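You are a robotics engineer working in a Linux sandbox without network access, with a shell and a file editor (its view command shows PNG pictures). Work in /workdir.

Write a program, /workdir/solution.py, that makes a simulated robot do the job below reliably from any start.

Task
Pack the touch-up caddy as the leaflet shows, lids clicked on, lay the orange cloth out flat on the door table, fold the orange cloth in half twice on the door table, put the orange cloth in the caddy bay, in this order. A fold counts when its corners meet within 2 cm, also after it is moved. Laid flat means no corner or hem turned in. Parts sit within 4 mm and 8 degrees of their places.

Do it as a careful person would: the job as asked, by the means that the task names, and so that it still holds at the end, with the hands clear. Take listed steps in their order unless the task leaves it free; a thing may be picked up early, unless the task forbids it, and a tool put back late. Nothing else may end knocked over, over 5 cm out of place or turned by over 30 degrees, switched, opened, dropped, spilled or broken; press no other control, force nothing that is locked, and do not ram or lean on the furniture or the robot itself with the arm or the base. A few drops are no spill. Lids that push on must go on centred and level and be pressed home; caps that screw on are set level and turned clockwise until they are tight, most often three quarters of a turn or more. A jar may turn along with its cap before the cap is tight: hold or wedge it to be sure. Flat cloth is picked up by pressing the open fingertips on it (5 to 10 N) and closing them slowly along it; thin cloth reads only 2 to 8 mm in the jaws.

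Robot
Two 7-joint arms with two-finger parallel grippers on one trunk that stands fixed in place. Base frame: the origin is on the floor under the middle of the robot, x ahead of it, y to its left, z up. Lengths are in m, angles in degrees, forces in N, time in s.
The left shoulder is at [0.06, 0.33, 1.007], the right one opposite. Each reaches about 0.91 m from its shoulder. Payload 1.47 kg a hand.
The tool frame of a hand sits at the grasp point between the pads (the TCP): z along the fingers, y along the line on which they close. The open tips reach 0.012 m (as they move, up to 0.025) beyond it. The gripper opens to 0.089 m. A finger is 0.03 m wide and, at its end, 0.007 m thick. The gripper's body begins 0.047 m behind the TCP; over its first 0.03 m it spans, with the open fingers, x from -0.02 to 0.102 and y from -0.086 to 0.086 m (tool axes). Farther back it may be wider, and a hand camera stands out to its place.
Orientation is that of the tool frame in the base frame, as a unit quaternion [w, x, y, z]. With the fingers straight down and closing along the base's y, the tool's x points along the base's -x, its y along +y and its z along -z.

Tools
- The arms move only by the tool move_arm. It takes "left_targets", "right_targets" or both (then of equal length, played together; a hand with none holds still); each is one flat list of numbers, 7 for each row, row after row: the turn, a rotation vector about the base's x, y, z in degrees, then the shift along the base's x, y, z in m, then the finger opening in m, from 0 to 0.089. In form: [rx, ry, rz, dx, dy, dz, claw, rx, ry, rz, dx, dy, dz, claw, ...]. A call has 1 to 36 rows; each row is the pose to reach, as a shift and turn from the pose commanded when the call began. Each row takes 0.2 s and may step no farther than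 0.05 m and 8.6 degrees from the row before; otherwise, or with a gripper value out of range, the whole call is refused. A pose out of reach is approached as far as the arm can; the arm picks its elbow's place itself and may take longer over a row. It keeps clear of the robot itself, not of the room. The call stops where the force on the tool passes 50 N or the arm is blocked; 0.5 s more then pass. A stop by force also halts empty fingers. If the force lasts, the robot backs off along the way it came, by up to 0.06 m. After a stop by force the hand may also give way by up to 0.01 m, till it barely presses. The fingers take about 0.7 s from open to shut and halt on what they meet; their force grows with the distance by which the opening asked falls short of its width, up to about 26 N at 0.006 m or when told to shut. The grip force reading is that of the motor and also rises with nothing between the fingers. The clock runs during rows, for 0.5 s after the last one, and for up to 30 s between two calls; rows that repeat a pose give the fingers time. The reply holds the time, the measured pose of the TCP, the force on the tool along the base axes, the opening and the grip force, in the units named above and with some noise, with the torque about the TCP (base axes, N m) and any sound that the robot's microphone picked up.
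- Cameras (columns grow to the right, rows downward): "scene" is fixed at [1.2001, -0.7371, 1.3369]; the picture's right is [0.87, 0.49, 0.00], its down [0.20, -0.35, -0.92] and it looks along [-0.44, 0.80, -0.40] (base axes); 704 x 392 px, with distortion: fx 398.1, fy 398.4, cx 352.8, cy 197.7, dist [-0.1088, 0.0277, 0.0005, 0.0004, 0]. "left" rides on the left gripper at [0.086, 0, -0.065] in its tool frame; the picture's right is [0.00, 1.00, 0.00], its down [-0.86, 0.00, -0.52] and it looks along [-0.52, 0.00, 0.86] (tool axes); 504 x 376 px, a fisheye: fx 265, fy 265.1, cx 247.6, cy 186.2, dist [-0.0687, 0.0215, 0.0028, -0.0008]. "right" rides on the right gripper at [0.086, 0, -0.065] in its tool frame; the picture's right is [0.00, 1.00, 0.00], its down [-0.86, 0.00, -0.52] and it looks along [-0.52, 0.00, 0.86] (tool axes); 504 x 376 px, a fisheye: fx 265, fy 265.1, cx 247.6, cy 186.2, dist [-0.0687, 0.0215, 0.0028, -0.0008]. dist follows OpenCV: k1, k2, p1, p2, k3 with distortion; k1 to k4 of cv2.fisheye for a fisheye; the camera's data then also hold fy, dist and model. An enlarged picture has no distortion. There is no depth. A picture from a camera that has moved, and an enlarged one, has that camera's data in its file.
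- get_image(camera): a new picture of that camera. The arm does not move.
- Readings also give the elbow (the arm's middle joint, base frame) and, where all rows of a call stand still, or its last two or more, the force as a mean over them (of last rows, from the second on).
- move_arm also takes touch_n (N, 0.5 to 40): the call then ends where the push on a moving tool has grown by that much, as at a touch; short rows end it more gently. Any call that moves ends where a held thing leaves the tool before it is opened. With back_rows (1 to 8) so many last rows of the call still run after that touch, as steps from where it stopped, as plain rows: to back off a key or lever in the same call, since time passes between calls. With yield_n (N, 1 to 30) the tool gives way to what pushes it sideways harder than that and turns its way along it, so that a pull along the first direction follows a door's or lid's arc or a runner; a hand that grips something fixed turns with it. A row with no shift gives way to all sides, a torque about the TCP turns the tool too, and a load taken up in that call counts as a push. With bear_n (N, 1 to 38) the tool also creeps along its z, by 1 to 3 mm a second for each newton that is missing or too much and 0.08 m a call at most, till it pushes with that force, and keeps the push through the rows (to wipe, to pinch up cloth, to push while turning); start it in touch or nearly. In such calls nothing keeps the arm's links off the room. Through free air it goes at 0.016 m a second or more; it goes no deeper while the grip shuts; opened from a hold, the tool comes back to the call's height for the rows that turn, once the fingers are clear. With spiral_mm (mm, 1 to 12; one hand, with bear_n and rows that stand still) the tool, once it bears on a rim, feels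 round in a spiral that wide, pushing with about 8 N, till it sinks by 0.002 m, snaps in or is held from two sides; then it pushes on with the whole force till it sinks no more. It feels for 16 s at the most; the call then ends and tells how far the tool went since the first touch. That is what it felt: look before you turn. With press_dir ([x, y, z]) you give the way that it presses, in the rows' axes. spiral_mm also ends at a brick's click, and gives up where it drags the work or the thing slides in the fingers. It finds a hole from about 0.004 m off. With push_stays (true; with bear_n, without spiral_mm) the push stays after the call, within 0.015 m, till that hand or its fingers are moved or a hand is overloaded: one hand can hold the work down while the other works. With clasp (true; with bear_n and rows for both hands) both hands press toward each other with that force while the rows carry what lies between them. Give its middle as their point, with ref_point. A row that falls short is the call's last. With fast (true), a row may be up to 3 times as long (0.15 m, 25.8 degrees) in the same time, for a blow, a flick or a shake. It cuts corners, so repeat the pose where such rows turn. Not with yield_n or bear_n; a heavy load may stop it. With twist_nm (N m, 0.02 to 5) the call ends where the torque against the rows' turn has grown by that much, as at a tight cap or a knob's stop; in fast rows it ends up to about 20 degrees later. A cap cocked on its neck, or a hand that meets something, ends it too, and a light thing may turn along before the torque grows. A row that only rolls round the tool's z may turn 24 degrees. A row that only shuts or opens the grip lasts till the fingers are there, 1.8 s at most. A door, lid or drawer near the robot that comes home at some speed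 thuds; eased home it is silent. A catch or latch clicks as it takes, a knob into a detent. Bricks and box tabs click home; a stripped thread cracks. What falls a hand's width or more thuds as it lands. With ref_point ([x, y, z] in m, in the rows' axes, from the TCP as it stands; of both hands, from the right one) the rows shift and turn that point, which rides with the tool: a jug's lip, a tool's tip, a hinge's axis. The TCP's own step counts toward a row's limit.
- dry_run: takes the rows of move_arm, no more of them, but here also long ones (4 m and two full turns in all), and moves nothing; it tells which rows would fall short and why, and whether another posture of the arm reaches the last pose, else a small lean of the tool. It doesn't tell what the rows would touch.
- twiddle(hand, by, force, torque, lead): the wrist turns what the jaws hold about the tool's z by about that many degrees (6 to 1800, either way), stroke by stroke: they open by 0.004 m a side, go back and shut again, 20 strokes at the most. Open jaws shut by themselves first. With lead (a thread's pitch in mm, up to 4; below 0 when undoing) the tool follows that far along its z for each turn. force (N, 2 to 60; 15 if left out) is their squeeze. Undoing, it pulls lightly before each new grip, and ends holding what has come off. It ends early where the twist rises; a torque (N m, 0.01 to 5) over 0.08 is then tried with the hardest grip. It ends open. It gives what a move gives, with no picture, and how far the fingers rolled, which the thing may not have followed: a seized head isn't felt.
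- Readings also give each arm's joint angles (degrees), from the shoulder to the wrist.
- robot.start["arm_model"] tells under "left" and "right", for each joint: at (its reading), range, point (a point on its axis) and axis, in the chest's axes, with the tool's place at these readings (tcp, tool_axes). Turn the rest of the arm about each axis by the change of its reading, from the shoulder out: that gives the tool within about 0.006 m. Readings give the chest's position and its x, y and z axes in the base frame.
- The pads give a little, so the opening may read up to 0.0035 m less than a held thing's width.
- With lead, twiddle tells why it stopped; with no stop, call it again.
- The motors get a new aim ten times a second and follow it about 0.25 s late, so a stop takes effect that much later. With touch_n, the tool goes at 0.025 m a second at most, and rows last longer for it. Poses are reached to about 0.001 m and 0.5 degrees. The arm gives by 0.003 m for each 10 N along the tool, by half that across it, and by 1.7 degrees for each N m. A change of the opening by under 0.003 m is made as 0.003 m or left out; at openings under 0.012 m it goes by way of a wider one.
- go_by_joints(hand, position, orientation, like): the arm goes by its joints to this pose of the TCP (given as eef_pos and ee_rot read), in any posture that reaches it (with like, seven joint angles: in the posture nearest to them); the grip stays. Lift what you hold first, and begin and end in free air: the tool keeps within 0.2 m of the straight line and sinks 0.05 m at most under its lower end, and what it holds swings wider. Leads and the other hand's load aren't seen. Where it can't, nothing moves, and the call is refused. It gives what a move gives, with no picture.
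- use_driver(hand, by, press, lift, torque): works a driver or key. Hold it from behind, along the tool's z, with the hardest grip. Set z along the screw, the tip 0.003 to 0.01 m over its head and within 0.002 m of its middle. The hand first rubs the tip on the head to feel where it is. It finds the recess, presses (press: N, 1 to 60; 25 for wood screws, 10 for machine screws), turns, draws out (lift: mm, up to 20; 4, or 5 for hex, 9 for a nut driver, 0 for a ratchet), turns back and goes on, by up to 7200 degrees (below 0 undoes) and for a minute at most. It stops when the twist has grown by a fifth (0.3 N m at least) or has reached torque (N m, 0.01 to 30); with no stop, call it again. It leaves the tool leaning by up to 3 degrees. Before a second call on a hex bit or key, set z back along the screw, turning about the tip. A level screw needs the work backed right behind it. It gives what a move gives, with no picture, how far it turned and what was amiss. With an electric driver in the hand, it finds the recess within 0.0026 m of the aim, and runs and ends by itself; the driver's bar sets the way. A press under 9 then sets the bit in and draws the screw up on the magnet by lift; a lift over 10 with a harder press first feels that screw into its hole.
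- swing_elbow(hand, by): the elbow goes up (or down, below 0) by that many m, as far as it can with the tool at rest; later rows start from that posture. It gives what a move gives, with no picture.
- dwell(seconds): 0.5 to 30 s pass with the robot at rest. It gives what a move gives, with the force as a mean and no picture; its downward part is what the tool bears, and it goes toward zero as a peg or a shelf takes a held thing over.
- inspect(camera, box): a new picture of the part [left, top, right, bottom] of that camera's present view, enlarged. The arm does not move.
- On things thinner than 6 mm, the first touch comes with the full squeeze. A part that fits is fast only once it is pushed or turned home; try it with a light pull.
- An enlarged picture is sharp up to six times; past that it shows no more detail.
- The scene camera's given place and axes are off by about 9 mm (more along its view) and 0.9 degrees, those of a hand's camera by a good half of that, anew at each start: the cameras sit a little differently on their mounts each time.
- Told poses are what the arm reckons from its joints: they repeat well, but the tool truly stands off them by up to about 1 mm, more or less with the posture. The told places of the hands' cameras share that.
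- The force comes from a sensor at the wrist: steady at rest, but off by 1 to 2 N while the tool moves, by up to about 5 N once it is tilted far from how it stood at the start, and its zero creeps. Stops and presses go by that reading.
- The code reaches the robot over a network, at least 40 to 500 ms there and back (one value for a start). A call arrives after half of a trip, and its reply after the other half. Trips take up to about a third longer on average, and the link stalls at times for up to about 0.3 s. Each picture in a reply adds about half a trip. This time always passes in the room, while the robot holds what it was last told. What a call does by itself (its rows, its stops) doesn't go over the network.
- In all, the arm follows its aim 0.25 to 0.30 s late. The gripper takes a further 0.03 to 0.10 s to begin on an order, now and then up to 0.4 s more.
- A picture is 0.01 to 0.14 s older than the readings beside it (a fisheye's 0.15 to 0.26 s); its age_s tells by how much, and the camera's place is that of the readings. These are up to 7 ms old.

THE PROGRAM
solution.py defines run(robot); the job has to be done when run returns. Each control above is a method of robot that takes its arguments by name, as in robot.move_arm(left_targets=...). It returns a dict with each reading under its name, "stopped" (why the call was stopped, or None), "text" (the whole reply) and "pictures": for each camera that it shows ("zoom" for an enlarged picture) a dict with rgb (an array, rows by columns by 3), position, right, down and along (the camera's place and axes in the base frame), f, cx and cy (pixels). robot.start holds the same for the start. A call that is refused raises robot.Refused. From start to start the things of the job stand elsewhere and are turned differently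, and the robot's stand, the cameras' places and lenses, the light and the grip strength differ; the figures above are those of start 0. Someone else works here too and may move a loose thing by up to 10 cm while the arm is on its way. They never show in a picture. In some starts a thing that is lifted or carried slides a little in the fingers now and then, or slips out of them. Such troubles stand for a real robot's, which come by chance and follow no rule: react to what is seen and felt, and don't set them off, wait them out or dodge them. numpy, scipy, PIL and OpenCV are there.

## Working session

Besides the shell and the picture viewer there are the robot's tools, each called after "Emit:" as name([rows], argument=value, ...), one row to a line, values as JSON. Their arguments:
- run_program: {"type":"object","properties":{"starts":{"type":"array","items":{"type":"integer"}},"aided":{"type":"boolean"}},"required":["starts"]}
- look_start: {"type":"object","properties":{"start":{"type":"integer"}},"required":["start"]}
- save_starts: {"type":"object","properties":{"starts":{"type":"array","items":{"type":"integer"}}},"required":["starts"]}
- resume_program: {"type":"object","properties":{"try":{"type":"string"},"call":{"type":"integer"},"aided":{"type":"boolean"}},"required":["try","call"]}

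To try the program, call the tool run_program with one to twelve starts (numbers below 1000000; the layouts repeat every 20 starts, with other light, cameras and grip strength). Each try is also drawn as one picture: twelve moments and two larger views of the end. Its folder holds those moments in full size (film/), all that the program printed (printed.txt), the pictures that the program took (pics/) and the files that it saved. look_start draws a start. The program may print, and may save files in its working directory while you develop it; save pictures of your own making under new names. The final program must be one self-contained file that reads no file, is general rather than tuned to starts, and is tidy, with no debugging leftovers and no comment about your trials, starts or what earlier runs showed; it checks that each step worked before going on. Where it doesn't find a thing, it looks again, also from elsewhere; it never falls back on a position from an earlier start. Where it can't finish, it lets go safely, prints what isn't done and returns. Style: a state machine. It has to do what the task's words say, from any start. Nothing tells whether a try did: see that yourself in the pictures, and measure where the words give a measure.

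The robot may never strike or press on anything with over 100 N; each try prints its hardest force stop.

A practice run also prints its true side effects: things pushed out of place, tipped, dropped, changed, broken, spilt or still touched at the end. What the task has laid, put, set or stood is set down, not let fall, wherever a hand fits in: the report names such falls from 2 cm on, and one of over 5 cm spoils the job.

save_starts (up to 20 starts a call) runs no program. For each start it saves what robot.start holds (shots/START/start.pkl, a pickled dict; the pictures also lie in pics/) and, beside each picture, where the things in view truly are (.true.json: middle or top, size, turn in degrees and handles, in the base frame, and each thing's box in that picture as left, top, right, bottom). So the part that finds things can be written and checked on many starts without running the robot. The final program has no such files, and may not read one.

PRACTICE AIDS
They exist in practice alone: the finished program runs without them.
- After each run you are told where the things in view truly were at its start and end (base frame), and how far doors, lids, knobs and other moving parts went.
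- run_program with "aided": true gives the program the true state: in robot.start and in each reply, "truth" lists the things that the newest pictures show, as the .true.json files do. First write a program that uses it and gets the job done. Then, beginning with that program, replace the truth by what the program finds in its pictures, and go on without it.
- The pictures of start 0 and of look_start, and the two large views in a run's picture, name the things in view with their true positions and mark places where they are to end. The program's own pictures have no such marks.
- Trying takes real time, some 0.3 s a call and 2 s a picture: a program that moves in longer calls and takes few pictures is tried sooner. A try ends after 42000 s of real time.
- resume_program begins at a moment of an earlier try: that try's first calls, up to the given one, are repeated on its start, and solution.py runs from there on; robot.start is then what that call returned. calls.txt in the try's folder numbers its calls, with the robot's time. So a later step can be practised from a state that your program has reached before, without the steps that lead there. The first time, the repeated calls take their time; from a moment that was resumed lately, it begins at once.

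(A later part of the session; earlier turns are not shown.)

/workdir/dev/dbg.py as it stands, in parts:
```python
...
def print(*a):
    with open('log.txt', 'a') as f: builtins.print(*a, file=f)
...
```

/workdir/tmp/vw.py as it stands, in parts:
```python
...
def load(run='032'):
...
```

```bash
cd /workdir; ls runs | tail -14; cat tmp/lg.py tmp/fl.py; cat dev/x11.py dev/x12.py
```

```text
032_start110
032_start111
033_start112
033_start113
033_start114
033_start115
033_start116
033_start117
033_start118
033_start119
033_start120
033_start121
033_start124
033_start126
import sys,re
run=sys.argv[1]
for s in sys.argv[2:]:
    print('==',s); on=False; out=[]
    for l in open(f'/workdir/runs/{run}_start{s}/log.txt'):
        if l.startswith('SEE'):
            m=re.match(r'SEE (\d+) (\S+) (.*?) t (\S+) share (\S+) sides \[(.*?)\] gaps \[(.*?)\] (\S+) d \[(.*?)\]',l)
            d=sorted(float(x) for x in m[9].split()); g=max(float(x) for x in m[7].split())
            out.append(f"[{m[1]}:{float(m[5]):.2f} g{g:.0f}"+(f" e{d[0]:.0f}/{d[4]:.0f}" if float(m[5])>.8 else f" F{d[5]:.0f}" if 'second' in m[2] or 'bay' in m[2] else '')+"]")
        elif l.startswith('taut'): p=l.split(); out.append(p[1][:4]+p[2][0]+p[3][1:])
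        elif l.startswith('stroke'): out.append('s')
        elif l.startswith('one hand'): out.append('1h')
        elif l.startswith('folded'): out.append('FOLD')
        elif l.startswith('stowed'): out.append('STOW')
        elif l.startswith('pinch') and (not l.startswith('pinch None') or re.search(r', 0\.000\d?\)|, 0\.0\)',l)): out.append('xP')
        elif l.startswith('  !move') and ("['" in l): out.append('!('+l.split("['")[1][:45]+')')
        elif l.startswith(('ERROR','PACKED')): out.append(l[:8].strip()); 
        if l.startswith('PACKED'): out=[]
    print(' '.join(out))
import re,sys,numpy as np,pickle
for s in sys.argv[2:]:
    R=f'/workdir/runs/{sys.argv[1]}_start{s}'; print('==',s); O={}
    h=open(R+'/outlines.pkl','rb')
    while True:
        try: d=pickle.load(h); O[d['n']]=d['C']
        except EOFError: break
    on=False; prev=None
    for l in open(R+'/log.txt'):
        if l.startswith('> fold_first'): on=True; print('flat'.ljust(30),((prev-(0,0,.88))*1e3).round().astype(int).tolist())
        if l.startswith('> look_at'): on=False
        m=re.search(r'\[\[.*\]\]',l)
        if l.startswith('SEE'): prev=C=O[int(l.split()[1])]; tag=l.split()[2]
        elif m and l.startswith(('SHOT','NEAR','far end')): C=np.array(eval(m[0])); tag=l[:m.start()][:30]
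        else:
            if on and l.startswith('pinch'): print(l.strip())
            continue
        if on: print(tag.ljust(30),((C-(0,0,.88))*1e3).round().astype(int).tolist())
import traceback, time
def run(robot):
    t0 = time.time(); job = Job(robot); state = dbg_begin(job, job.get_ready); F = job.folding; errors = 0; real = None
    while state:
        try:
            dbg_state(job, state); name = state.__name__
            if name == 'check_rack': state = job.standing.note_place; continue
            if name == 'bring_back':
                dbg('STOWED', time.time() - t0); state = F.look_at_cloth; F.lays = F.square_lays = 0
                if time.time() - t0 > 55 * 60: break
                continue
            if name in ('lay_anew', 'lay_from_both_hands') and time.time() - t0 > 80 * 60: break
            if name == 'stow': real, job.rack = job.rack, np.array([0.68, 0.27, 0.0])
            if name == 'look_at_cloth' and real is not None: job.rack = real
            state = state()
        except Exception as e:
            dbg('ERROR', traceback.format_exc()[-900:]); errors += 1
            if errors > 2: break
            state = F.look_at_cloth
    dbg('END', job.rig.reply['time_s'], time.time() - t0)
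import traceback, time
FIRST = 'look_at_cloth'
def run(robot):
    t0 = time.time(); job = Job(robot); dbg_begin(job, None); F = job.folding; S = job.standing
    job.rack = np.array([0.655, 0.68, 0.157]); job.eye.mount = np.array([-0.006, -0.006, -0.003, -0.012, 0.001, 0.004]); job.wood = np.array(WOOD)
    S.home = np.array([0.474, 0.072, 0.5]); S.pose = np.array([0.92, 0.087, 1.0])
    F.see_in_room() if FIRST == 'look_at_cloth' else None
    state = getattr(F, FIRST); seen = 0
    while state:
        try:
            dbg_state(job, state); name = state.__name__
            if name in ('bring_back', 'lay_anew', 'lay_from_both_hands', STOP): break
            if name == 'look_at_cloth' and seen: break
            seen = 1
            if name == 'stow': job.rack = np.array([0.68, 0.27, 0.0])
            state = state()
        except Exception as e:
            dbg('ERROR', traceback.format_exc()[-900:]); break
    dbg('END', job.rig.reply['time_s'], time.time() - t0)
STOP = 'take_folded'
WOOD = [0.21501398086547852, 0.2982640266418457, 4.8044610023498535]
```

```bash
cd /workdir; python tmp/lg.py 033 112 113 114 115 116 117 118 119 120 121 124 126 | cut -c1-900; python tmp/fl.py 033 114 119 | cut -c1-200
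```

```text
== 112
[0:0.26 g41] 1h [1:0.39 g88] [2:0.39 g90] 1h [3:0.73 g39] squaT.223 [4:0.93 g9 e246/390] s s s [5:0.90 g10 e240/396] squaF.221 [6:0.88 g12 e243/395] squaT.222 [7:0.97 g14 e250/378] s s [8:0.92 g7 e249/358] s s s [9:0.91 g19 e244/347] squaT.206 [10:0.95 g26 e254/380] s s [11:0.89 g45 e232/361] xP 1h [12:0.88 g44 e233/363] squaT.218 [13:0.96 g47 e251/354] s s [14:0.89 g26 e245/314] squaT.222 [15:1.01 g8 e309/436] s [16:0.94 g9 e291/415] squaF.206 [17:0.99 g10 e280/420] s [18:0.89 g17 e259/402] squaT.239 [19:0.99 g8 e298/431] s [20:0.88 g17 e267/395] 1h [21:0.53 g123] diagT.317 [22:0.61 g175] hemF.223 [23:1.00 g7 e301/434] s s [24:0.93 g14 e295/414] squaF.19 [25:0.97 g10 e301/431] s s [26:0.88 g18 e274/412] squaT.206 [27:0.99 g27 e291/414] s s [28:0.83 g10 e270/386] squaF.224 [29:0.96 g19 e281/409] s !(row 4 (left hand): the force on the tool pass) s [30:0.91 g11 e292/391] s s s [31:0.93 g1
== 113
[0:0.28 g22] 1h [1:0.40 g84] [2:0.40 g81] 1h [3:0.49 g136] diagT.32 [4:0.71 g168] squaF.239 [5:0.99 g8 e302/426] s s [6:0.95 g10 e299/411] squaF.225 [7:0.97 g15 e292/419] s s [8:0.94 g13 e295/409] squaF.222 [9:0.99 g10 e304/428] s s [10:0.97 g11 e295/422] squaF.222 [11:1.02 g6 e307/437] FOLD [13:0.53 g11] FOLD [19:0.27 g9 F23] STOW [25:0.25 g3 F17]
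== 114
[0:0.32 g43] 1h [1:0.56 g99] [2:0.56 g99] 1h [3:0.63 g147] hemF.224 [4:1.01 g11 e306/428] s s [5:0.95 g10 e293/409] squaF.223 [6:1.02 g4 e310/439] FOLD [8:0.52 g5] FOLD [14:0.27 g6 F16] STOW [20:0.26 g6 F11]
== 115
[0:0.21 g86] 1h [1:0.33 g35] [2:0.32 g32] 1h [3:0.22 g41] 1h [4:0.21 g38] 1h [5:0.21 g73] 1h [6:0.43 g41] diagT.363 [7:0.47 g131] hemF.222 [8:0.49 g146] diagT.352 [9:0.49 g133] hemF.223 [10:0.50 g195] diagT.353 [11:0.49 g144] hemF.222 [12:0.50 g191] diagT.375 [13:0.47 g144] hemF.222 [14:0.49 g205] diagT.383 [15:0.48 g148] hemF.223 [16:0.49 g198] diagT.362 [17:0.48 g206] hemF.221 [18:0.49 g199] diagT.362 [19:0.47 g137] hemF.195 [20:0.49 g196]
== 116
[0:0.20 g39] 1h [1:0.30 g20] [2:0.31 g42] 1h [3:0.38 g130] diagF.331 [4:0.48 g129] hemT.22 [5:0.45 g114] diagF.323 [6:0.48 g136] hemT.207 [7:0.83 g17 e208/364] !(right hand out of reach, approached as far as) [8:0.83 g16 e208/364] squaT.247 [9:0.97 g26 e256/380] s s [10:0.90 g24 e270/394] squaF.224 [11:1.01 g6 e310/436] FOLD [13:0.52 g7] FOLD [19:0.28 g18 F34] [20:0.28 g19] 1h [21:0.23 g15] 1h [22:0.30 g25] 1h [23:0.36 g79] 1h [24:0.29 g90] 1h [25:0.41 g65] diagT.354 [26:0.44 g122] hemF.204 [27:0.45 g38] diagT.356 [28:0.42 g122] hemF.173 [29:0.61 g37] diagT.364 [30:0.44 g138] hemF.192 [31:0.88 g17 e269/395] squaT.223 [32:0.95 g15 e287/410] s s [33:0.94 g8 e289/418] s s [34:0.92 g10 e296/401]
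== 117
[0:0.30 g26] 1h [1:0.48 g25] [2:0.50 g26] 1h [3:0.39 g76] diagF.328 [4:0.51 g187] hemT.191 [5:0.84 g27 e204/328] squaT.223 [6:0.99 g26 e277/400] s [7:0.93 g34 e262/396] squaT.22 [8:0.98 g29 e271/382] s s [9:0.93 g25 e265/399] s s [10:0.94 g37 e264/391] squaF.222 [11:1.01 g14 e301/428] s s [12:0.92 g18 e287/406] squaF.223 [13:1.01 g11 e306/434] s [14:0.92 g27 e282/402] 1h [15:0.49 g126] hemF.174 [16:0.99 g15 e287/390] s s s [17:0.96 g10 e289/385] s s s [18:0.94 g18 e286/410] squaF.222 [19:1.00 g15 e294/404] s s s [20:0.93 g19 e277/393] squaF.207 [21:0.88 g19 e191/371] squaF.225 [22:0.98 g17 e287/403] s s [23:0.42 g23] 1h [24:0.57 g48]
== 118
[0:0.28 g34] 1h [1:0.34 g90] [2:0.34 g90] 1h [3:0.56 g36] diagF.326 [4:0.64 g177] hemT.205 [5:0.97 g24 e279/371] s s [6:0.80 g16 e235/344] squaF.191 [7:1.01 g25 e279/394] s s [8:0.94 g36 e272/400] squaF.209 [9:0.99 g17 e287/415] s s !(row 3 (right hand): the force on the tool pas) ERROR Tr
== 119
[0:0.29 g19] 1h [1:0.40 g101] [2:0.41 g101] 1h [3:0.41 g48] diagT.306 [4:0.62 g164] hemF.227 [5:0.99 g6 e301/433] FOLD [7:0.51 g6] FOLD [13:0.26 g5 F16] STOW [19:0.26 g4 F16]
== 120
[0:0.28 g19] [1:0.28 g19] 1h [2:0.61 g139] diagF.364 [3:0.58 g192] hemT.205 [4:0.98 g26 e290/414] s s [5:0.49 g15] 1h [6:0.31 g50] xP [7:0.32 g58] diagT.349 [8:0.39 g120] hemF.193 [9:0.85 g23 e250/376] squaT.226 [10:0.99 g22 e283/395] s s [11:0.91 g8 e287/395] s s [12:0.92 g8 e290/399] squaF.221 [13:0.98 g9 e274/411] s s [14:0.93 g13 e288/403] squaT.212 [15:0.98 g15 e290/405] s s s [16:0.92 g8 e296/401] s s [17:0.92 g7 e296/395] squaF.222 [18:1.00 g7 e305/428] s [19:0.92 g7 e284/400] 1h [20:0.31 g82] xP [21:0.31 g85] diagT.351 [22:0.49 g146] hemF.222 [23:0.52 g145] diagT.363 [24:0.51 g152] hemF.221 [25:0.76 g12] squaT.214 [26:0.82 g24 e149/310] squaT.222 [27:0.95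 g14 e280/418] s [28:0.89 g15 e271/396] squaF.238 [29:1.00 g15 e290/431] s [30:0.94 g11 e289/407] s s [31:0.91 g6 e292/401] squaT.221 [32:0.99 g13 e294/407] s s [33:0.95 g14 e295/416] 1h [34:0.45 g52] diagT.295 [35:0.47 g139] hem
== 121
[0:0.20 g18] 1h [1:0.33 g42] [2:0.33 g34] 1h [3:0.56 g46] diagF.368 !(row 19 (right hand): the held thing left the ) [4:0.44 g173] hemT.225 [5:0.98 g9 e293/425] s s [6:0.91 g12 e293/399] squaF.207 [7:1.00 g8 e300/433] s s [8:0.90 g11 e283/398] squaT.225 [9:0.93 g22 e242/353] s s s [10:0.66 g7] hemF.222 [11:1.01 g10 e308/430] s s [12:0.93 g13 e298/406] squaF.223 [13:0.99 g9 e304/431] s s [14:0.92 g11 e285/407] squaF.223 [15:1.00 g8 e309/437] s [16:0.93 g13 e290/412] 1h [17:0.47 g60] diagT.301 [18:0.46 g96] hemT.223 [19:0.48 g105] diagT.269 [20:0.49 g99] hemF.157 [21:0.92 g36 e189/310] s s s s [22:0.88 g30 e211/310] squaF.228 [23:0.99 g7 e300/428] s ERROR Tr
== 124
[0:0.29 g40] 1h [1:0.47 g85] [2:0.45 g85] 1h [3:0.53 g164] hemT.209 [4:0.89 g15 e236/380] !(right hand out of reach, approached as far as) [5:0.89 g15 e236/380] !(right hand out of reach, approached as far as) [6:0.89 g15 e236/380] squaT.224 [7:0.95 g23 e236/384] s s s s [8:0.94 g15 e289/415] s [9:0.94 g15 e296/404] squaF.224 [10:1.01 g14 e295/421] s [11:0.94 g12 e289/410] squaF.208 [12:1.02 g10 e305/438] s [13:0.94 g14 e291/409] squaF.208 [14:1.01 g10 e299/434] s [15:0.95 g15 e285/412] 1h [16:0.73 g108] squaF.225 [17:0.99 g11 e295/424] s s [18:0.94 g14 e290/407] squaF.223 [19:1.01 g5 e305/432] FOLD [21:0.53 g18] [22:0.53 g18] diagT.275 [23:0.66 g169] hemT.243 [24:0.65 g163] 1h [25:0.55 g103] diagT.364 [26:0.55 g203] hemF.223 [27:1.01 g9 e304/435] s [28:0.93 g40 e292/413] squaF.222 [29:1.01 g11 e306/436] s [30:0.93 g9 e292/409] squaF.207 [31:0.98 g15 e297/418] s s s [32:0.94 g9 e294/408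]
== 126
[0:0.21 g20] 1h [1:0.36 g131] [2:0.37 g129] 1h [3:0.52 g41] diagF.332 [4:0.56 g145] hemT.208 [5:0.95 g25 e262/381] s s s [6:0.92 g25 e267/368] squaT.222 [7:0.95 g11 e257/396] s s [8:0.93 g15 e281/411] squaF.222 [9:0.98 g7 e281/414] s [10:0.92 g21 e284/411] squaF.195 [11:0.96 g9 e299/428] s s s [12:0.95 g11 e293/414] squaF.207 [13:0.99 g5 e297/433] FOLD [15:0.52 g18] [16:0.52 g18] hemF.226 [17:0.52 g22] diagT.272 [18:0.40 g25] hemT.201 [19:0.43 g37] 1h [20:0.55 g48] diagF.368 [21:0.60 g186] hemT.222 [22:0.91 g24 e232/357] s s [23:0.94 g26 e252/376]
== 114
flat                           [[740, -37, 1], [735, 273, 3], [419, 270, 1], [430, -42, 9]]
pinch None [([0.576, 0.257], 91, 0, 0.0021), ([0.581, -0.025], 91, 0, 0.0021)]
SHOT 7 up 0.0021 0.0021        [[393, 299, 15], [693, 379, 19], [692, 395, 20], [392, 305, 23]]
check_first_fold               [[376, 240, 1], [693, 241, 1], [695, 243, 3], [383, 239, 9]]
NEAR 9 slid                    [[354, 239, -8], [667, 245, 1], [669, 246, 3], [357, 239, 6]]
NEAR 10 scooped                [[367, 240, 11], [658, 246, 1], [660, 247, 3], [359, 239, 23]]
SHOT 11 drawn 0.0023 0.0023    [[316, 238, 123], [551, 251, 1], [552, 252, 3], [313, 238, 136]]
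far end [0.543 0.166] [0.014 0 [[446, 240, 98], [551, 251, 1], [552, 252, 3], [446, 239, 111]]
SHOT 13 over 0.0023 0.0023     [[534, 246, 19], [546, 249, 1], [547, 249, 3], [541, 246, 27]]
check_second_fold              [[542, 249, 4], [546, 249, 1], [547, 249, 1], [558, 247, 1]]
NEAR 15 slid                   [[495, 246, 4], [500, 246, 1], [501, 247, 1], [511, 245, 1]]
NEAR 16 scooped                [[488, 245, 4], [492, 245, 1], [493, 245, 1], [503, 243, 1]]
SHOT 17 lifted 0.0036 0.0888   [[510, 249, 33], [469, 224, 25], [483, 236, 24], [506, 242, 22]]
SHOT 18 over 0.0036 0.0888     [[608, 491, 35], [596, 519, 28], [602, 507, 26], [602, 494, 24]]
SHOT 19 laid 0.0036 0.0888     [[612, 619, 9], [608, 616, 6], [609, 613, 6], [609, 608, 7]]
check_bay                      [[612, 618, 9], [608, 616, 6], [609, 613, 6], [609, 608, 7]]
== 119
flat                           [[731, 276, 1], [422, 276, 3], [429, -40, 1], [730, -29, 1]]
pinch None [([0.572, 0.263], 91, 0, 0.002), ([0.579, -0.017], 91, 0, 0.002)]
SHOT 6 up 0.002 0.002          [[690, 385, 20], [690, 392, 24], [387, 305, 18], [398, 291, 20]]
check_first_fold               [[694, 238, 1], [695, 236, 5], [379, 242, 1], [379, 240, 1]]
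NEAR 8 slid                    [[664, 242, 1], [665, 240, 5], [350, 243, 1], [351, 240, -5]]
NEAR 9 scooped                 [[657, 243, 1], [658, 241, 5], [359, 242, 25], [360, 241, 22]]
SHOT 10 drawn 0.002 0.002      [[545, 244, 1], [546, 242, 5], [312, 242, 139], [312, 241, 136]]
far end [0.543 0.166] [ 0.007  [[545, 244, 1], [546, 242, 5], [446, 241, 113], [445, 240, 112]]
SHOT 12 over 0.002 0.002       [[556, 240, 1], [557, 239, 4], [535, 239, 30], [534, 238, 29]]
check_second_fold              [[556, 240, 1], [557, 239, 3], [568, 234, 1], [567, 233, 10]]
NEAR 14 slid                   [[491, 256, 1], [492, 254, 2], [515, 248, 1], [507, 249, 2]]
NEAR 15 scooped                [[483, 257, 1], [484, 256, 1], [507, 250, 1], [498, 251, 2]]
SHOT 16 lifted 0.0036 0.0884   [[486, 251, 35], [501, 250, 33], [506, 255, 21], [512, 257, 37]]
SHOT 17 over 0.0032 0.0884     [[609, 506, 34], [603, 490, 31], [608, 480, 20], [608, 463, 35]]
SHOT 18 laid 0.0036 0.0884     [[614, 617, 6], [607, 613, 6], [611, 600, 6], [612, 610, 7]]
check_bay                      [[614, 616, 6], [607, 613, 6], [611, 600, 6], [612, 610, 7]]
```

```bash
cd /workdir; grep -h '^SEE' runs/033_start1*/log.txt | python -c "
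import sys,re
rows=[]
for l in sys.stdin:
    m=re.match(r'SEE (\d+) (\S+) (.*?) t (\S+) share (\S+) sides \[(.*?)\] gaps \[(.*?)\] (\S+) d \[(.*?)\]',l)
    rows.append((float(m[5]),m[8],max(map(float,m[7].split()))))
rows.sort()
import collections
print(collections.Counter(r[1] for r in rows))
print([r for r in rows[::9]])
"; python - <<'E'
import json,glob
t=json.load(open(glob.glob('/workdir/shots/0/pics/*scene*.true.json')[0]))
for x in (t if isinstance(t,list) else t.get('things',t)):
    if 'cloth' in str(x.get('name')): print(x)
E
```

```text
Counter({'0.91': 17, '0.89': 16, '0.5': 12, '0.95': 12, '0.47': 11, '0.92': 11, '0.96': 11, '0.9': 10, '0.98': 10, '0.86': 9, '0.97': 9, '0.48': 7, '0.26': 6, '0.44': 6, '0.87': 6, '0.88': 6, '0.27': 5, '0.32': 5, '0.4': 5, '0.49': 5, '0.52': 5, '0.55': 5, '0.85': 5, '0.94': 5, '0.21': 4, '0.34': 4, '0.39': 4, '0.51': 4, '0.81': 4, '0.93': 4, '0.23': 3, '0.28': 3, '0.3': 3, '0.36': 3, '0.45': 3, '0.54': 3, '0.99': 3, '0.29': 2, '0.31': 2, '0.38': 2, '0.42': 2, '0.43': 2, '0.56': 2, '0.6': 2, '0.61': 2, '0.63': 2, '0.72': 2, '0.2': 1, '0.33': 1, '0.37': 1, '0.41': 1, '0.46': 1, '0.53': 1, '0.57': 1, '0.59': 1, '0.64': 1, '0.65': 1, '0.67': 1, '0.7': 1, '0.75': 1, '0.8': 1, '0.79': 1, '0.83': 1, '0.84': 1, '1.0': 1})
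[(0.199, '0.21', 39.0), (0.256, '0.26', 6.0), (0.279, '0.27', 19.0), (0.306, '0.31', 82.0), (0.331, '0.34', 42.0), (0.39, '0.38', 88.0), (0.414, '0.42', 65.0), (0.443, '0.44', 138.0), (0.468, '0.47', 144.0), (0.484, '0.48', 105.0), (0.492, '0.5', 205.0), (0.511, '0.49', 6.0), (0.525, '0.5', 18.0), (0.555, '0.55', 46.0), (0.608, '0.6', 37.0), (0.712, '0.7', 168.0), (0.837, '0.81', 27.0), (0.883, '0.84', 17.0), (0.896, '0.87', 11.0), (0.911, '0.89', 19.0), (0.922, '0.89', 26.0), (0.927, '0.9', 13.0), (0.933, '0.9', 9.0), (0.939, '0.91', 14.0), (0.947, '0.92', 25.0), (0.955, '0.93', 14.0), (0.971, '0.93', 11.0), (0.981, '0.96', 9.0), (0.992, '0.95', 26.0), (0.999, '0.97', 8.0), (1.008, '0.97', 25.0), (1.016, '0.99', 10.0)]
{'name': 'orange cloth', 'centre': [0.712, 0.401, 0.9], 'corners': [[0.58, 0.378, 0.895], [0.613, 0.295, 0.881], [0.784, 0.347, 0.881], [0.756, 0.482, 0.902]], 'top_z': 0.941, 'own_corners': [[0.725, 0.371, 0.881], [0.796, 0.436, 0.882], [0.734, 0.47, 0.916], [0.613, 0.295, 0.881]], 'lies_open': 0.27, 'box': [355, 157, 426, 184]}
```

```bash
cd /workdir; ls runs/033_start115 | head -60 | tr '\n' ' '; grep -n -A28 'DROP' runs/033_start115/log.txt | cut -c1-230 | sed -n 1,110p
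```

```text
calls.txt film film.png joints.txt log.txt outlines.pkl pics printed.txt see00.png see01.png see02.png see03.png see04.png see05.png see06.png see07.png see08.png see09.png see10.png see11.png see12.png see13.png see14.png see15.png see16.png see17.png see18.png see19.png see20.png solution.py views.pkl 28:   DROP at row 14 of 18
29-  elbow left [-69.5, 7.6, 24.5, 78.4, 14.8, 77.2, -46.7]
30-  -> [-60.9, 7.2, 14.7, 78.4, 16.4, 77.5, -47.6]
31-   rack [-0.277 -0.233  0.071] 0.88
32-loose 6 doubt [('jar', 'sage', array([0.603, 0.681, 0.   ]))]
33-    find jar sage (496, array([0.604, 0.681, 0.908]), 3) (472, array([0.603, 0.681, 0.906]), 0) (-1044, array([0.654, 0.681, 0.906]), 0)
34-    find jar sage (656, array([0.603, 0.68 , 0.906]), 2) (652, array([0.603, 0.681, 0.906]), 0) (-1009, array([0.654, 0.681, 0.906]), 0)
35-   EXAMINED jar sage [0.603 0.681 0.906] [0. 0. 1.] loose ([0.604, 0.68, 0.906], 97.0, 0)
36-   rack [ 0.22   0.19  -0.032] 1.0
37-== jar sage 130.9
38-   at [0.602 0.681 0.001] room 0.0060 0 3 0.0 15 ([0.604, 0.68, 0.906], 97.0, 0)
39-   held False 0.0344 [ 0.012 -0.139 -0.636] [-0.1  0.5  1.8]
40-   peck 0 [-0.351 -0.089 -1.797] 0.0344 ['row 4 (left hand): TOUCH']
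41-   peck 4 [ -1.551   0.011 -18.697] 0.0344 []
42-   rack [-0.016 -0.044  0.01 ] 0.99
43-   seated [-1.654  1.386] 0.16921196490599755
44-== jar walnut 162.8
45-   at [ 0.471  0.68  -0.003] room 0.0069 0 12 0.0 0 ([0.47, 0.68, 0.906], 90.0, 0)
46-   held False 0.0349 [-0.609  0.406  0.374] [0.6 0.3 0.7]
47-   peck 0 [  0.652  -0.289 -18.878] 0.0349 []
48-   rack [ 0.216  0.169 -0.065] 0.95
49-   seated [ 0.021 -0.168] 0.017664607211244743
50-== jar white 183.7
51-   at [ 0.469  0.75  -0.012] room 0.0091 0 0 0.0 0 ([0.47, 0.748, 0.906], 90.0, 0)
52-   held False 0.0349 [ 0.581  0.396 -0.136] [-0.6 -0.4  1.9]
53-   peck 0 [  0.197  -0.024 -19.097] 0.0349 []
54-   rack [-0.067 -0.317  0.13 ] 0.93
55-   seated [0.204 0.778] 2.450175559031223
56-== lid black 207.0
--
95:   DROP at row 6 of 8
96-   rack [-0.004 -0.193 -0.09 ] 0.73
97-loose 2 doubt [('lid', 'black', array([0.602, 0.609, 0.   ]))]
98-    find lid black (561, array([0.601, 0.611, 0.903]), 62) (531, array([0.603, 0.608, 0.891]), 0) (-298, array([0.654, 0.751, 0.928]), 0) (-320, array([0.655, 0.611, 0.928]), 0)
99-    find lid black (472, array([0.602, 0.609, 0.898]), 31) (443, array([0.603, 0.608, 0.891]), 0) (-552, array([0.654, 0.751, 0.928]), 0) (-327, array([0.655, 0.611, 0.928]), 0)
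100-   EXAMINED lid black [0.603 0.608 0.891] [0. 0. 1.] loose ([0.603, 0.608, 0.891], 15.0, 180)
101-   rack [ 0.2   -0.48   0.041] 0.9
102-== lid black 320.3
103-   at [0.602 0.609 0.   ] room 0.0033 0 30 0.0 -15 ([0.603, 0.608, 0.891], 15.0, 180)
104-   held False 0.0367 [ 0.124  0.15  -0.46 ] [0.5 0.4 0.8]
105-   peck 0 [0.778 0.689 0.404] 0.0367 ['row 4 (left hand): TOUCH']
106-   peck 16 [ 1.795 -0.631  0.058] 0.0367 ['row 4 (left hand): TOUCH']
107-   PUT DOWN 0.0367
108-   set down (array([0.558, 0.662, 0.914]), array([15., 30.]), array([ 0.25 ,  0.385, -0.264])) True
109-   rack [-0.05  0.32  0.11] 0.7
110-loose 2 doubt [('lid', 'black', array([0.571, 0.666, 0.   ]))]
111-    find lid black (-19, array([0.659, 0.681, 0.905]), 77) (-48, array([0.659, 0.679, 0.91 ]), 0) (-300, array([0.654, 0.75 , 0.928]), 0) (-312, array([0.655, 0.611, 0.928]), 0)
112-    find lid black (456, array([0.569, 0.666, 0.898]), 33) (439, array([0.57 , 0.666, 0.891]), 0) (-499, array([0.654, 0.75 , 0.928]), 0) (-274, array([0.655, 0.611, 0.928]), 0)
113-   EXAMINED lid black [0.57  0.666 0.891] [0. 0. 1.] loose ([0.57, 0.665, 0.891], 46.0, 180)
114-   rack [-0.069  0.187 -0.026] 0.91
115-== lid black 397.6
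116-   at [0.57  0.666 0.   ] room 0.0256 0 0 0.0 15 ([0.57, 0.665, 0.891], 46.0, 180)
117-   held False 0.0367 [-0.561 -0.311 -0.825] [0.2 0.1 0. ]
118-   peck 0 [ 0.624 -0.383  0.4  ] 0.0367 ['row 4 (left hand): TOUCH']
119-   peck 16 [ 1.424 -0.083 -0.3  ] 0.0367 ['row 4 (left hand): TOUCH']
120-   PUT DOWN 0.0367
121-   set down (array([0.569, 0.635, 0.91 ]), array([15.,  0.]), array([-0.089,  0.343, -0.253])) True
122-== STRAY lid black 459.4 [-30. -18.] 0.037 0.049 68.0
123-   held False 0.0359 [-0.046  0.044 -0.069] [-0.3 -0.3  0.5]
```

```bash
cd /workdir; sed -n 122,175p runs/033_start115/log.txt | cut -c1-250; echo; grep -n -A4 'STRAY lid' runs/033_start113/log.txt | cut -c1-250; sed -n 1,40p src/c_strays.py | sed -n 10,36p
```

```text
== STRAY lid black 459.4 [-30. -18.] 0.037 0.049 68.0
   held False 0.0359 [-0.046  0.044 -0.069] [-0.3 -0.3  0.5]
   set down (array([0.497, 0.715, 0.913]), array([ 0., 68.]), array([-0.327,  0.096, -0.362])) True
   rack [-0.01  -0.583 -0.123] 0.72
loose 2 doubt [('lid', 'black', array([0.356, 0.54 , 0.   ]))]
    find lid black (-18, array([0.659, 0.68 , 0.903]), 76) (-49, array([0.658, 0.68 , 0.91 ]), 0) (-299, array([0.654, 0.75 , 0.928]), 0) (-309, array([0.655, 0.61 , 0.928]), 0)
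    find lid black (-47, array([0.657, 0.609, 0.914]), 76) (-164, array([0.654, 0.611, 0.91 ]), 0) (-560, array([0.654, 0.75 , 0.928]), 0) (-305, array([0.655, 0.61 , 0.928]), 0)
    find lid black (-99, array([0.657, 0.75 , 0.911]), 81) (-234, array([0.655, 0.75 , 0.91 ]), 0) (-380, array([0.654, 0.75 , 0.928]), 0) (-269, array([0.655, 0.61 , 0.928]), 0)
   NOT FOUND lid black
   rack [0.372 0.447 0.136] 0.9
== lid black 508.9
   at [ 0.597  0.754 -0.001] room 0.0031 0 39 0.0 45 ([0.598, 0.753, 0.891], 70.0, 0)
   held False 0.0367 [-0.007 -0.006  0.229] [1.2 0.5 0.4]
   peck 0 [-0.1    0.102 -5.818] 0.0367 ['row 4 (left hand): TOUCH']
   thumb 24 12.0 [0.117 0.712 1.17 ] [-2.4 -1.8 23. ] ['heard: snap']
  !move 531.3 {'left': array([ -1.,  -0., -23.])} []
   rack [-0.393  0.764 -0.169] 0.78
   seated [-1.177 -0.883] -0.0395018990557503
  elbow left [-69.0, 37.7, 37.4, 40.7, -5.2, 82.4, -43.8]
  -> [-52.8, 34.9, -0.9, 39.8, 21.4, 84.2, -52.4]
   rack [ 0.504 -0.513  0.124] 0.66
loose 1 doubt [('lid', 'black', array([0.461, 1.038, 0.   ]))]
    find lid black (98, array([0.654, 0.622, 0.93 ]), 73) (19, array([0.657, 0.61 , 0.91 ]), 0) (-208, array([0.655, 0.611, 0.928]), 0)
    find lid black (-45, array([0.656, 0.611, 0.91 ]), 76) (-166, array([0.657, 0.61 , 0.91 ]), 0) (-322, array([0.655, 0.611, 0.928]), 0)
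    find lid black (-55, array([0.656, 0.61 , 0.91 ]), 75) (-172, array([0.656, 0.61 , 0.91 ]), 0) (-319, array([0.655, 0.611, 0.928]), 0)
   NOT FOUND lid black
   rack [-0.221  0.077  0.054] 0.86
   rack [ 0.278 -0.569 -0.128] 0.7
loose 1 doubt [('lid', 'black', array([0.553, 0.9  , 0.   ]))]
    find lid black (-18, array([0.653, 0.752, 0.902]), 83) (-47, array([0.654, 0.751, 0.91 ]), 0) (-367, array([0.655, 0.61 , 0.928]), 0)
    find lid black (-63, array([0.657, 0.611, 0.91 ]), 76) (-188, array([0.656, 0.61 , 0.91 ]), 0) (-333, array([0.655, 0.61 , 0.928]), 0)
   NOT FOUND lid black
   rack [-0.588  0.555  0.028] 0.85
   rack [ 0.186 -0.275 -0.062] 0.58
loose 0 doubt [('lid', 'black', array([0.61 , 0.725, 0.   ])), ('marker', 'walnut', None)]
    find lid black (-19, array([0.654, 0.675, 0.908]), 89) (-48, array([0.654, 0.675, 0.91 ]), 0) (-269, array([0.655, 0.611, 0.928]), 0)
    find lid black (-25, array([0.655, 0.751, 0.923]), 71) (-92, array([0.658, 0.75 , 0.91 ]), 0) (-481, array([0.655, 0.611, 0.928]), 0)
    find lid black (-52, array([0.655, 0.61 , 0.91 ]), 74) (-177, array([0.654, 0.612, 0.91 ]), 0) (-313, array([0.655, 0.611, 0.928]), 0)
   NOT FOUND lid black
    find marker walnut (-10, array([0.655, 0.756, 0.92 ]), 12) (-18, array([0.658, 0.764, 0.94 ]), 0) (-82, array([0.655, 0.716, 0.921]), 0)
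    find marker walnut (-33, array([0.655, 0.745, 0.92 ]), 7) (-172, array([0.651, 0.752, 0.94 ]), 0) (-208, array([0.655, 0.716, 0.921]), 0)
   NOT FOUND marker walnut
   rack [-0.033  0.262  0.083] 0.86
   rack [ 0.924  0.075 -0.96 ] 0.55
loose 0 doubt [('lid', 'black', array([0.356, 0.541, 0.   ])), ('marker', 'walnut', array([0.501, 0.649, 0.   ]))]
    find lid black (-19, array([0.66 , 0.68 , 0.906]), 89) (-49, array([0.659, 0.681, 0.91 ]), 0) (-315, array([0.655, 0.611, 0.928]), 0)
    find lid black (-46, array([0.656, 0.611, 0.911]), 77) (-159, array([0.654, 0.611, 0.91 ]), 0) (-308, array([0.655, 0.611, 0.928]), 0)
   NOT FOUND lid black
    find marker walnut (-11, array([0.64, 0.74, 0.94]), 16) (-25, array([0.641, 0.745, 0.94 ]), 0) (-301, array([0.656, 0.716, 0.921]), 0)
    find marker walnut (221, array([0.501, 0.647, 0.92 ]), 4) (198, array([0.498, 0.647, 0.921]), 0) (-163, array([0.656, 0.716, 0.921]), 0)
   EXAMINED marker walnut [0.501 0.647 0.92 ] [-0.069  0.016  0.997] stray ([0.5, 0.646, 0.921], 90.0, 0)
   rack [-0.829  0.083  0.871] 0.85
== STRAY marker walnut 659.8 [-13.401  -6.   ] 0.015 0.027 -9.067268782877846
   held False 0.0141 [ 0.469  0.276 -0.244] [ 0.   0.2 -0.6]

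95:== STRAY lid black 338.9 [105. -24.] 0.037 0.049 62.0
96-   held False 0.0363 [ 0.519 -0.207  0.417] [0.  0.2 0.3]
97-  !move 351.7 {'left': array([ 1., -0., 17.])} []
98-   CARRY fell short 0.0363
99-   set down (array([0.566, 0.689, 0.911]), array([15., 62.]), array([ 0.445, -0.528, 33.078])) True
--
128:== STRAY lid black 491.0 [120. -24.] 0.037 0.049 62.0
129-   held False 0.0368 [0.238 0.585 0.017] [-0.5  0.2  0.2]
130-  !move 504.5 {'left': array([ 1.,  1., 16.])} []
131-   CARRY fell short 0.0368
132-   set down (array([0.566, 0.689, 0.911]), array([15., 62.]), array([-0.167,  1.385, 32.613])) True
--
161:== STRAY lid black 642.4 [105. -24.] 0.037 0.049 62.0
162-   held False 0.0368 [ 0.277  0.287 -0.283] [-0.2  0.1  0.5]
163-  !move 655.9 {'left': array([ 0.,  1., 16.])} []
164-   CARRY fell short 0.0368
165-   set down (array([0.566, 0.689, 0.911]), array([15., 62.]), array([-0.51 ,  1.249, 33.008])) True
--
194:== STRAY lid black 792.0 [105. -24.] 0.037 0.049 62.0
195-   held False 0.0368 [ 0.41   0.396 -0.783] [ 0.1 -0.2  0.2]
196-  !move 804.2 {'left': array([ 4.,  0., 15.])} []
197-   CARRY fell short 0.0368
198-   set down (array([0.567, 0.689, 0.911]), array([15., 62.]), array([ 5.244,  1.291, 30.86 ])) True
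FLANK_SHADES = {**SHADES, 'white': ((-0.22, -0.3, -0.1), (-0.1, -0.15, 0.9)), 'sage': ((-0.46, 0.0, -0.7), (-0.19, 0.16, 0.3)),
                'walnut': ((0.15, -0.05, -1.3), (0.36, 0.27, -0.3))}   # a part's sides mirror the wood and lie in the shade
SURE = 90                                            # least score of a part that is really there
SETTLES = {STICK: 24, JAR: 16, LID: 24, MARKER: 2}   # greatest slant from which a part settles as it should when it is let go


def shades_of(kind, colour):
    return {row[2] or colour for row in PROFILES[kind]}


def surface(kind, count):
    """Evenly strewn points of a part's surface about its middle, their normals, their shades (0: its own colour) and the area of each."""
    corners = np.array([row[:2] for row in PROFILES[kind]]) - (0, PROFILES[kind][-1][1] / 2)
    fine = np.linspace(0, len(corners) - 1, 600, endpoint=False)
    radius, height = (np.interp(fine, range(len(corners)), axis) for axis in corners.T)
    steps = np.diff(corners, axis=0)[fine.astype(int)]
    area = np.cumsum(2 * np.pi * radius * length(steps) * fine[1])
    picks = np.searchsorted(area, (np.arange(count) + 0.5) / count * area[-1])
    outward, slope = along(137.5 * np.arange(count)), unit(steps[picks])
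    shades = np.array([PROFILES[kind][int(i)][2] for i in fine[picks]], object)
    return at(radius[picks, None] * outward, height[picks]), at(slope[:, 1:] * outward, -slope[:, 0]), shades, area[-1] / count


def frames(axes):
    """Matrices whose rows are two directions across each axis, and the axis."""
    across = unit(np.cross(axes, (0.3, 0.5, -0.8)))
    return np.stack([across, np.cross(axes, across), axes], -2)
```

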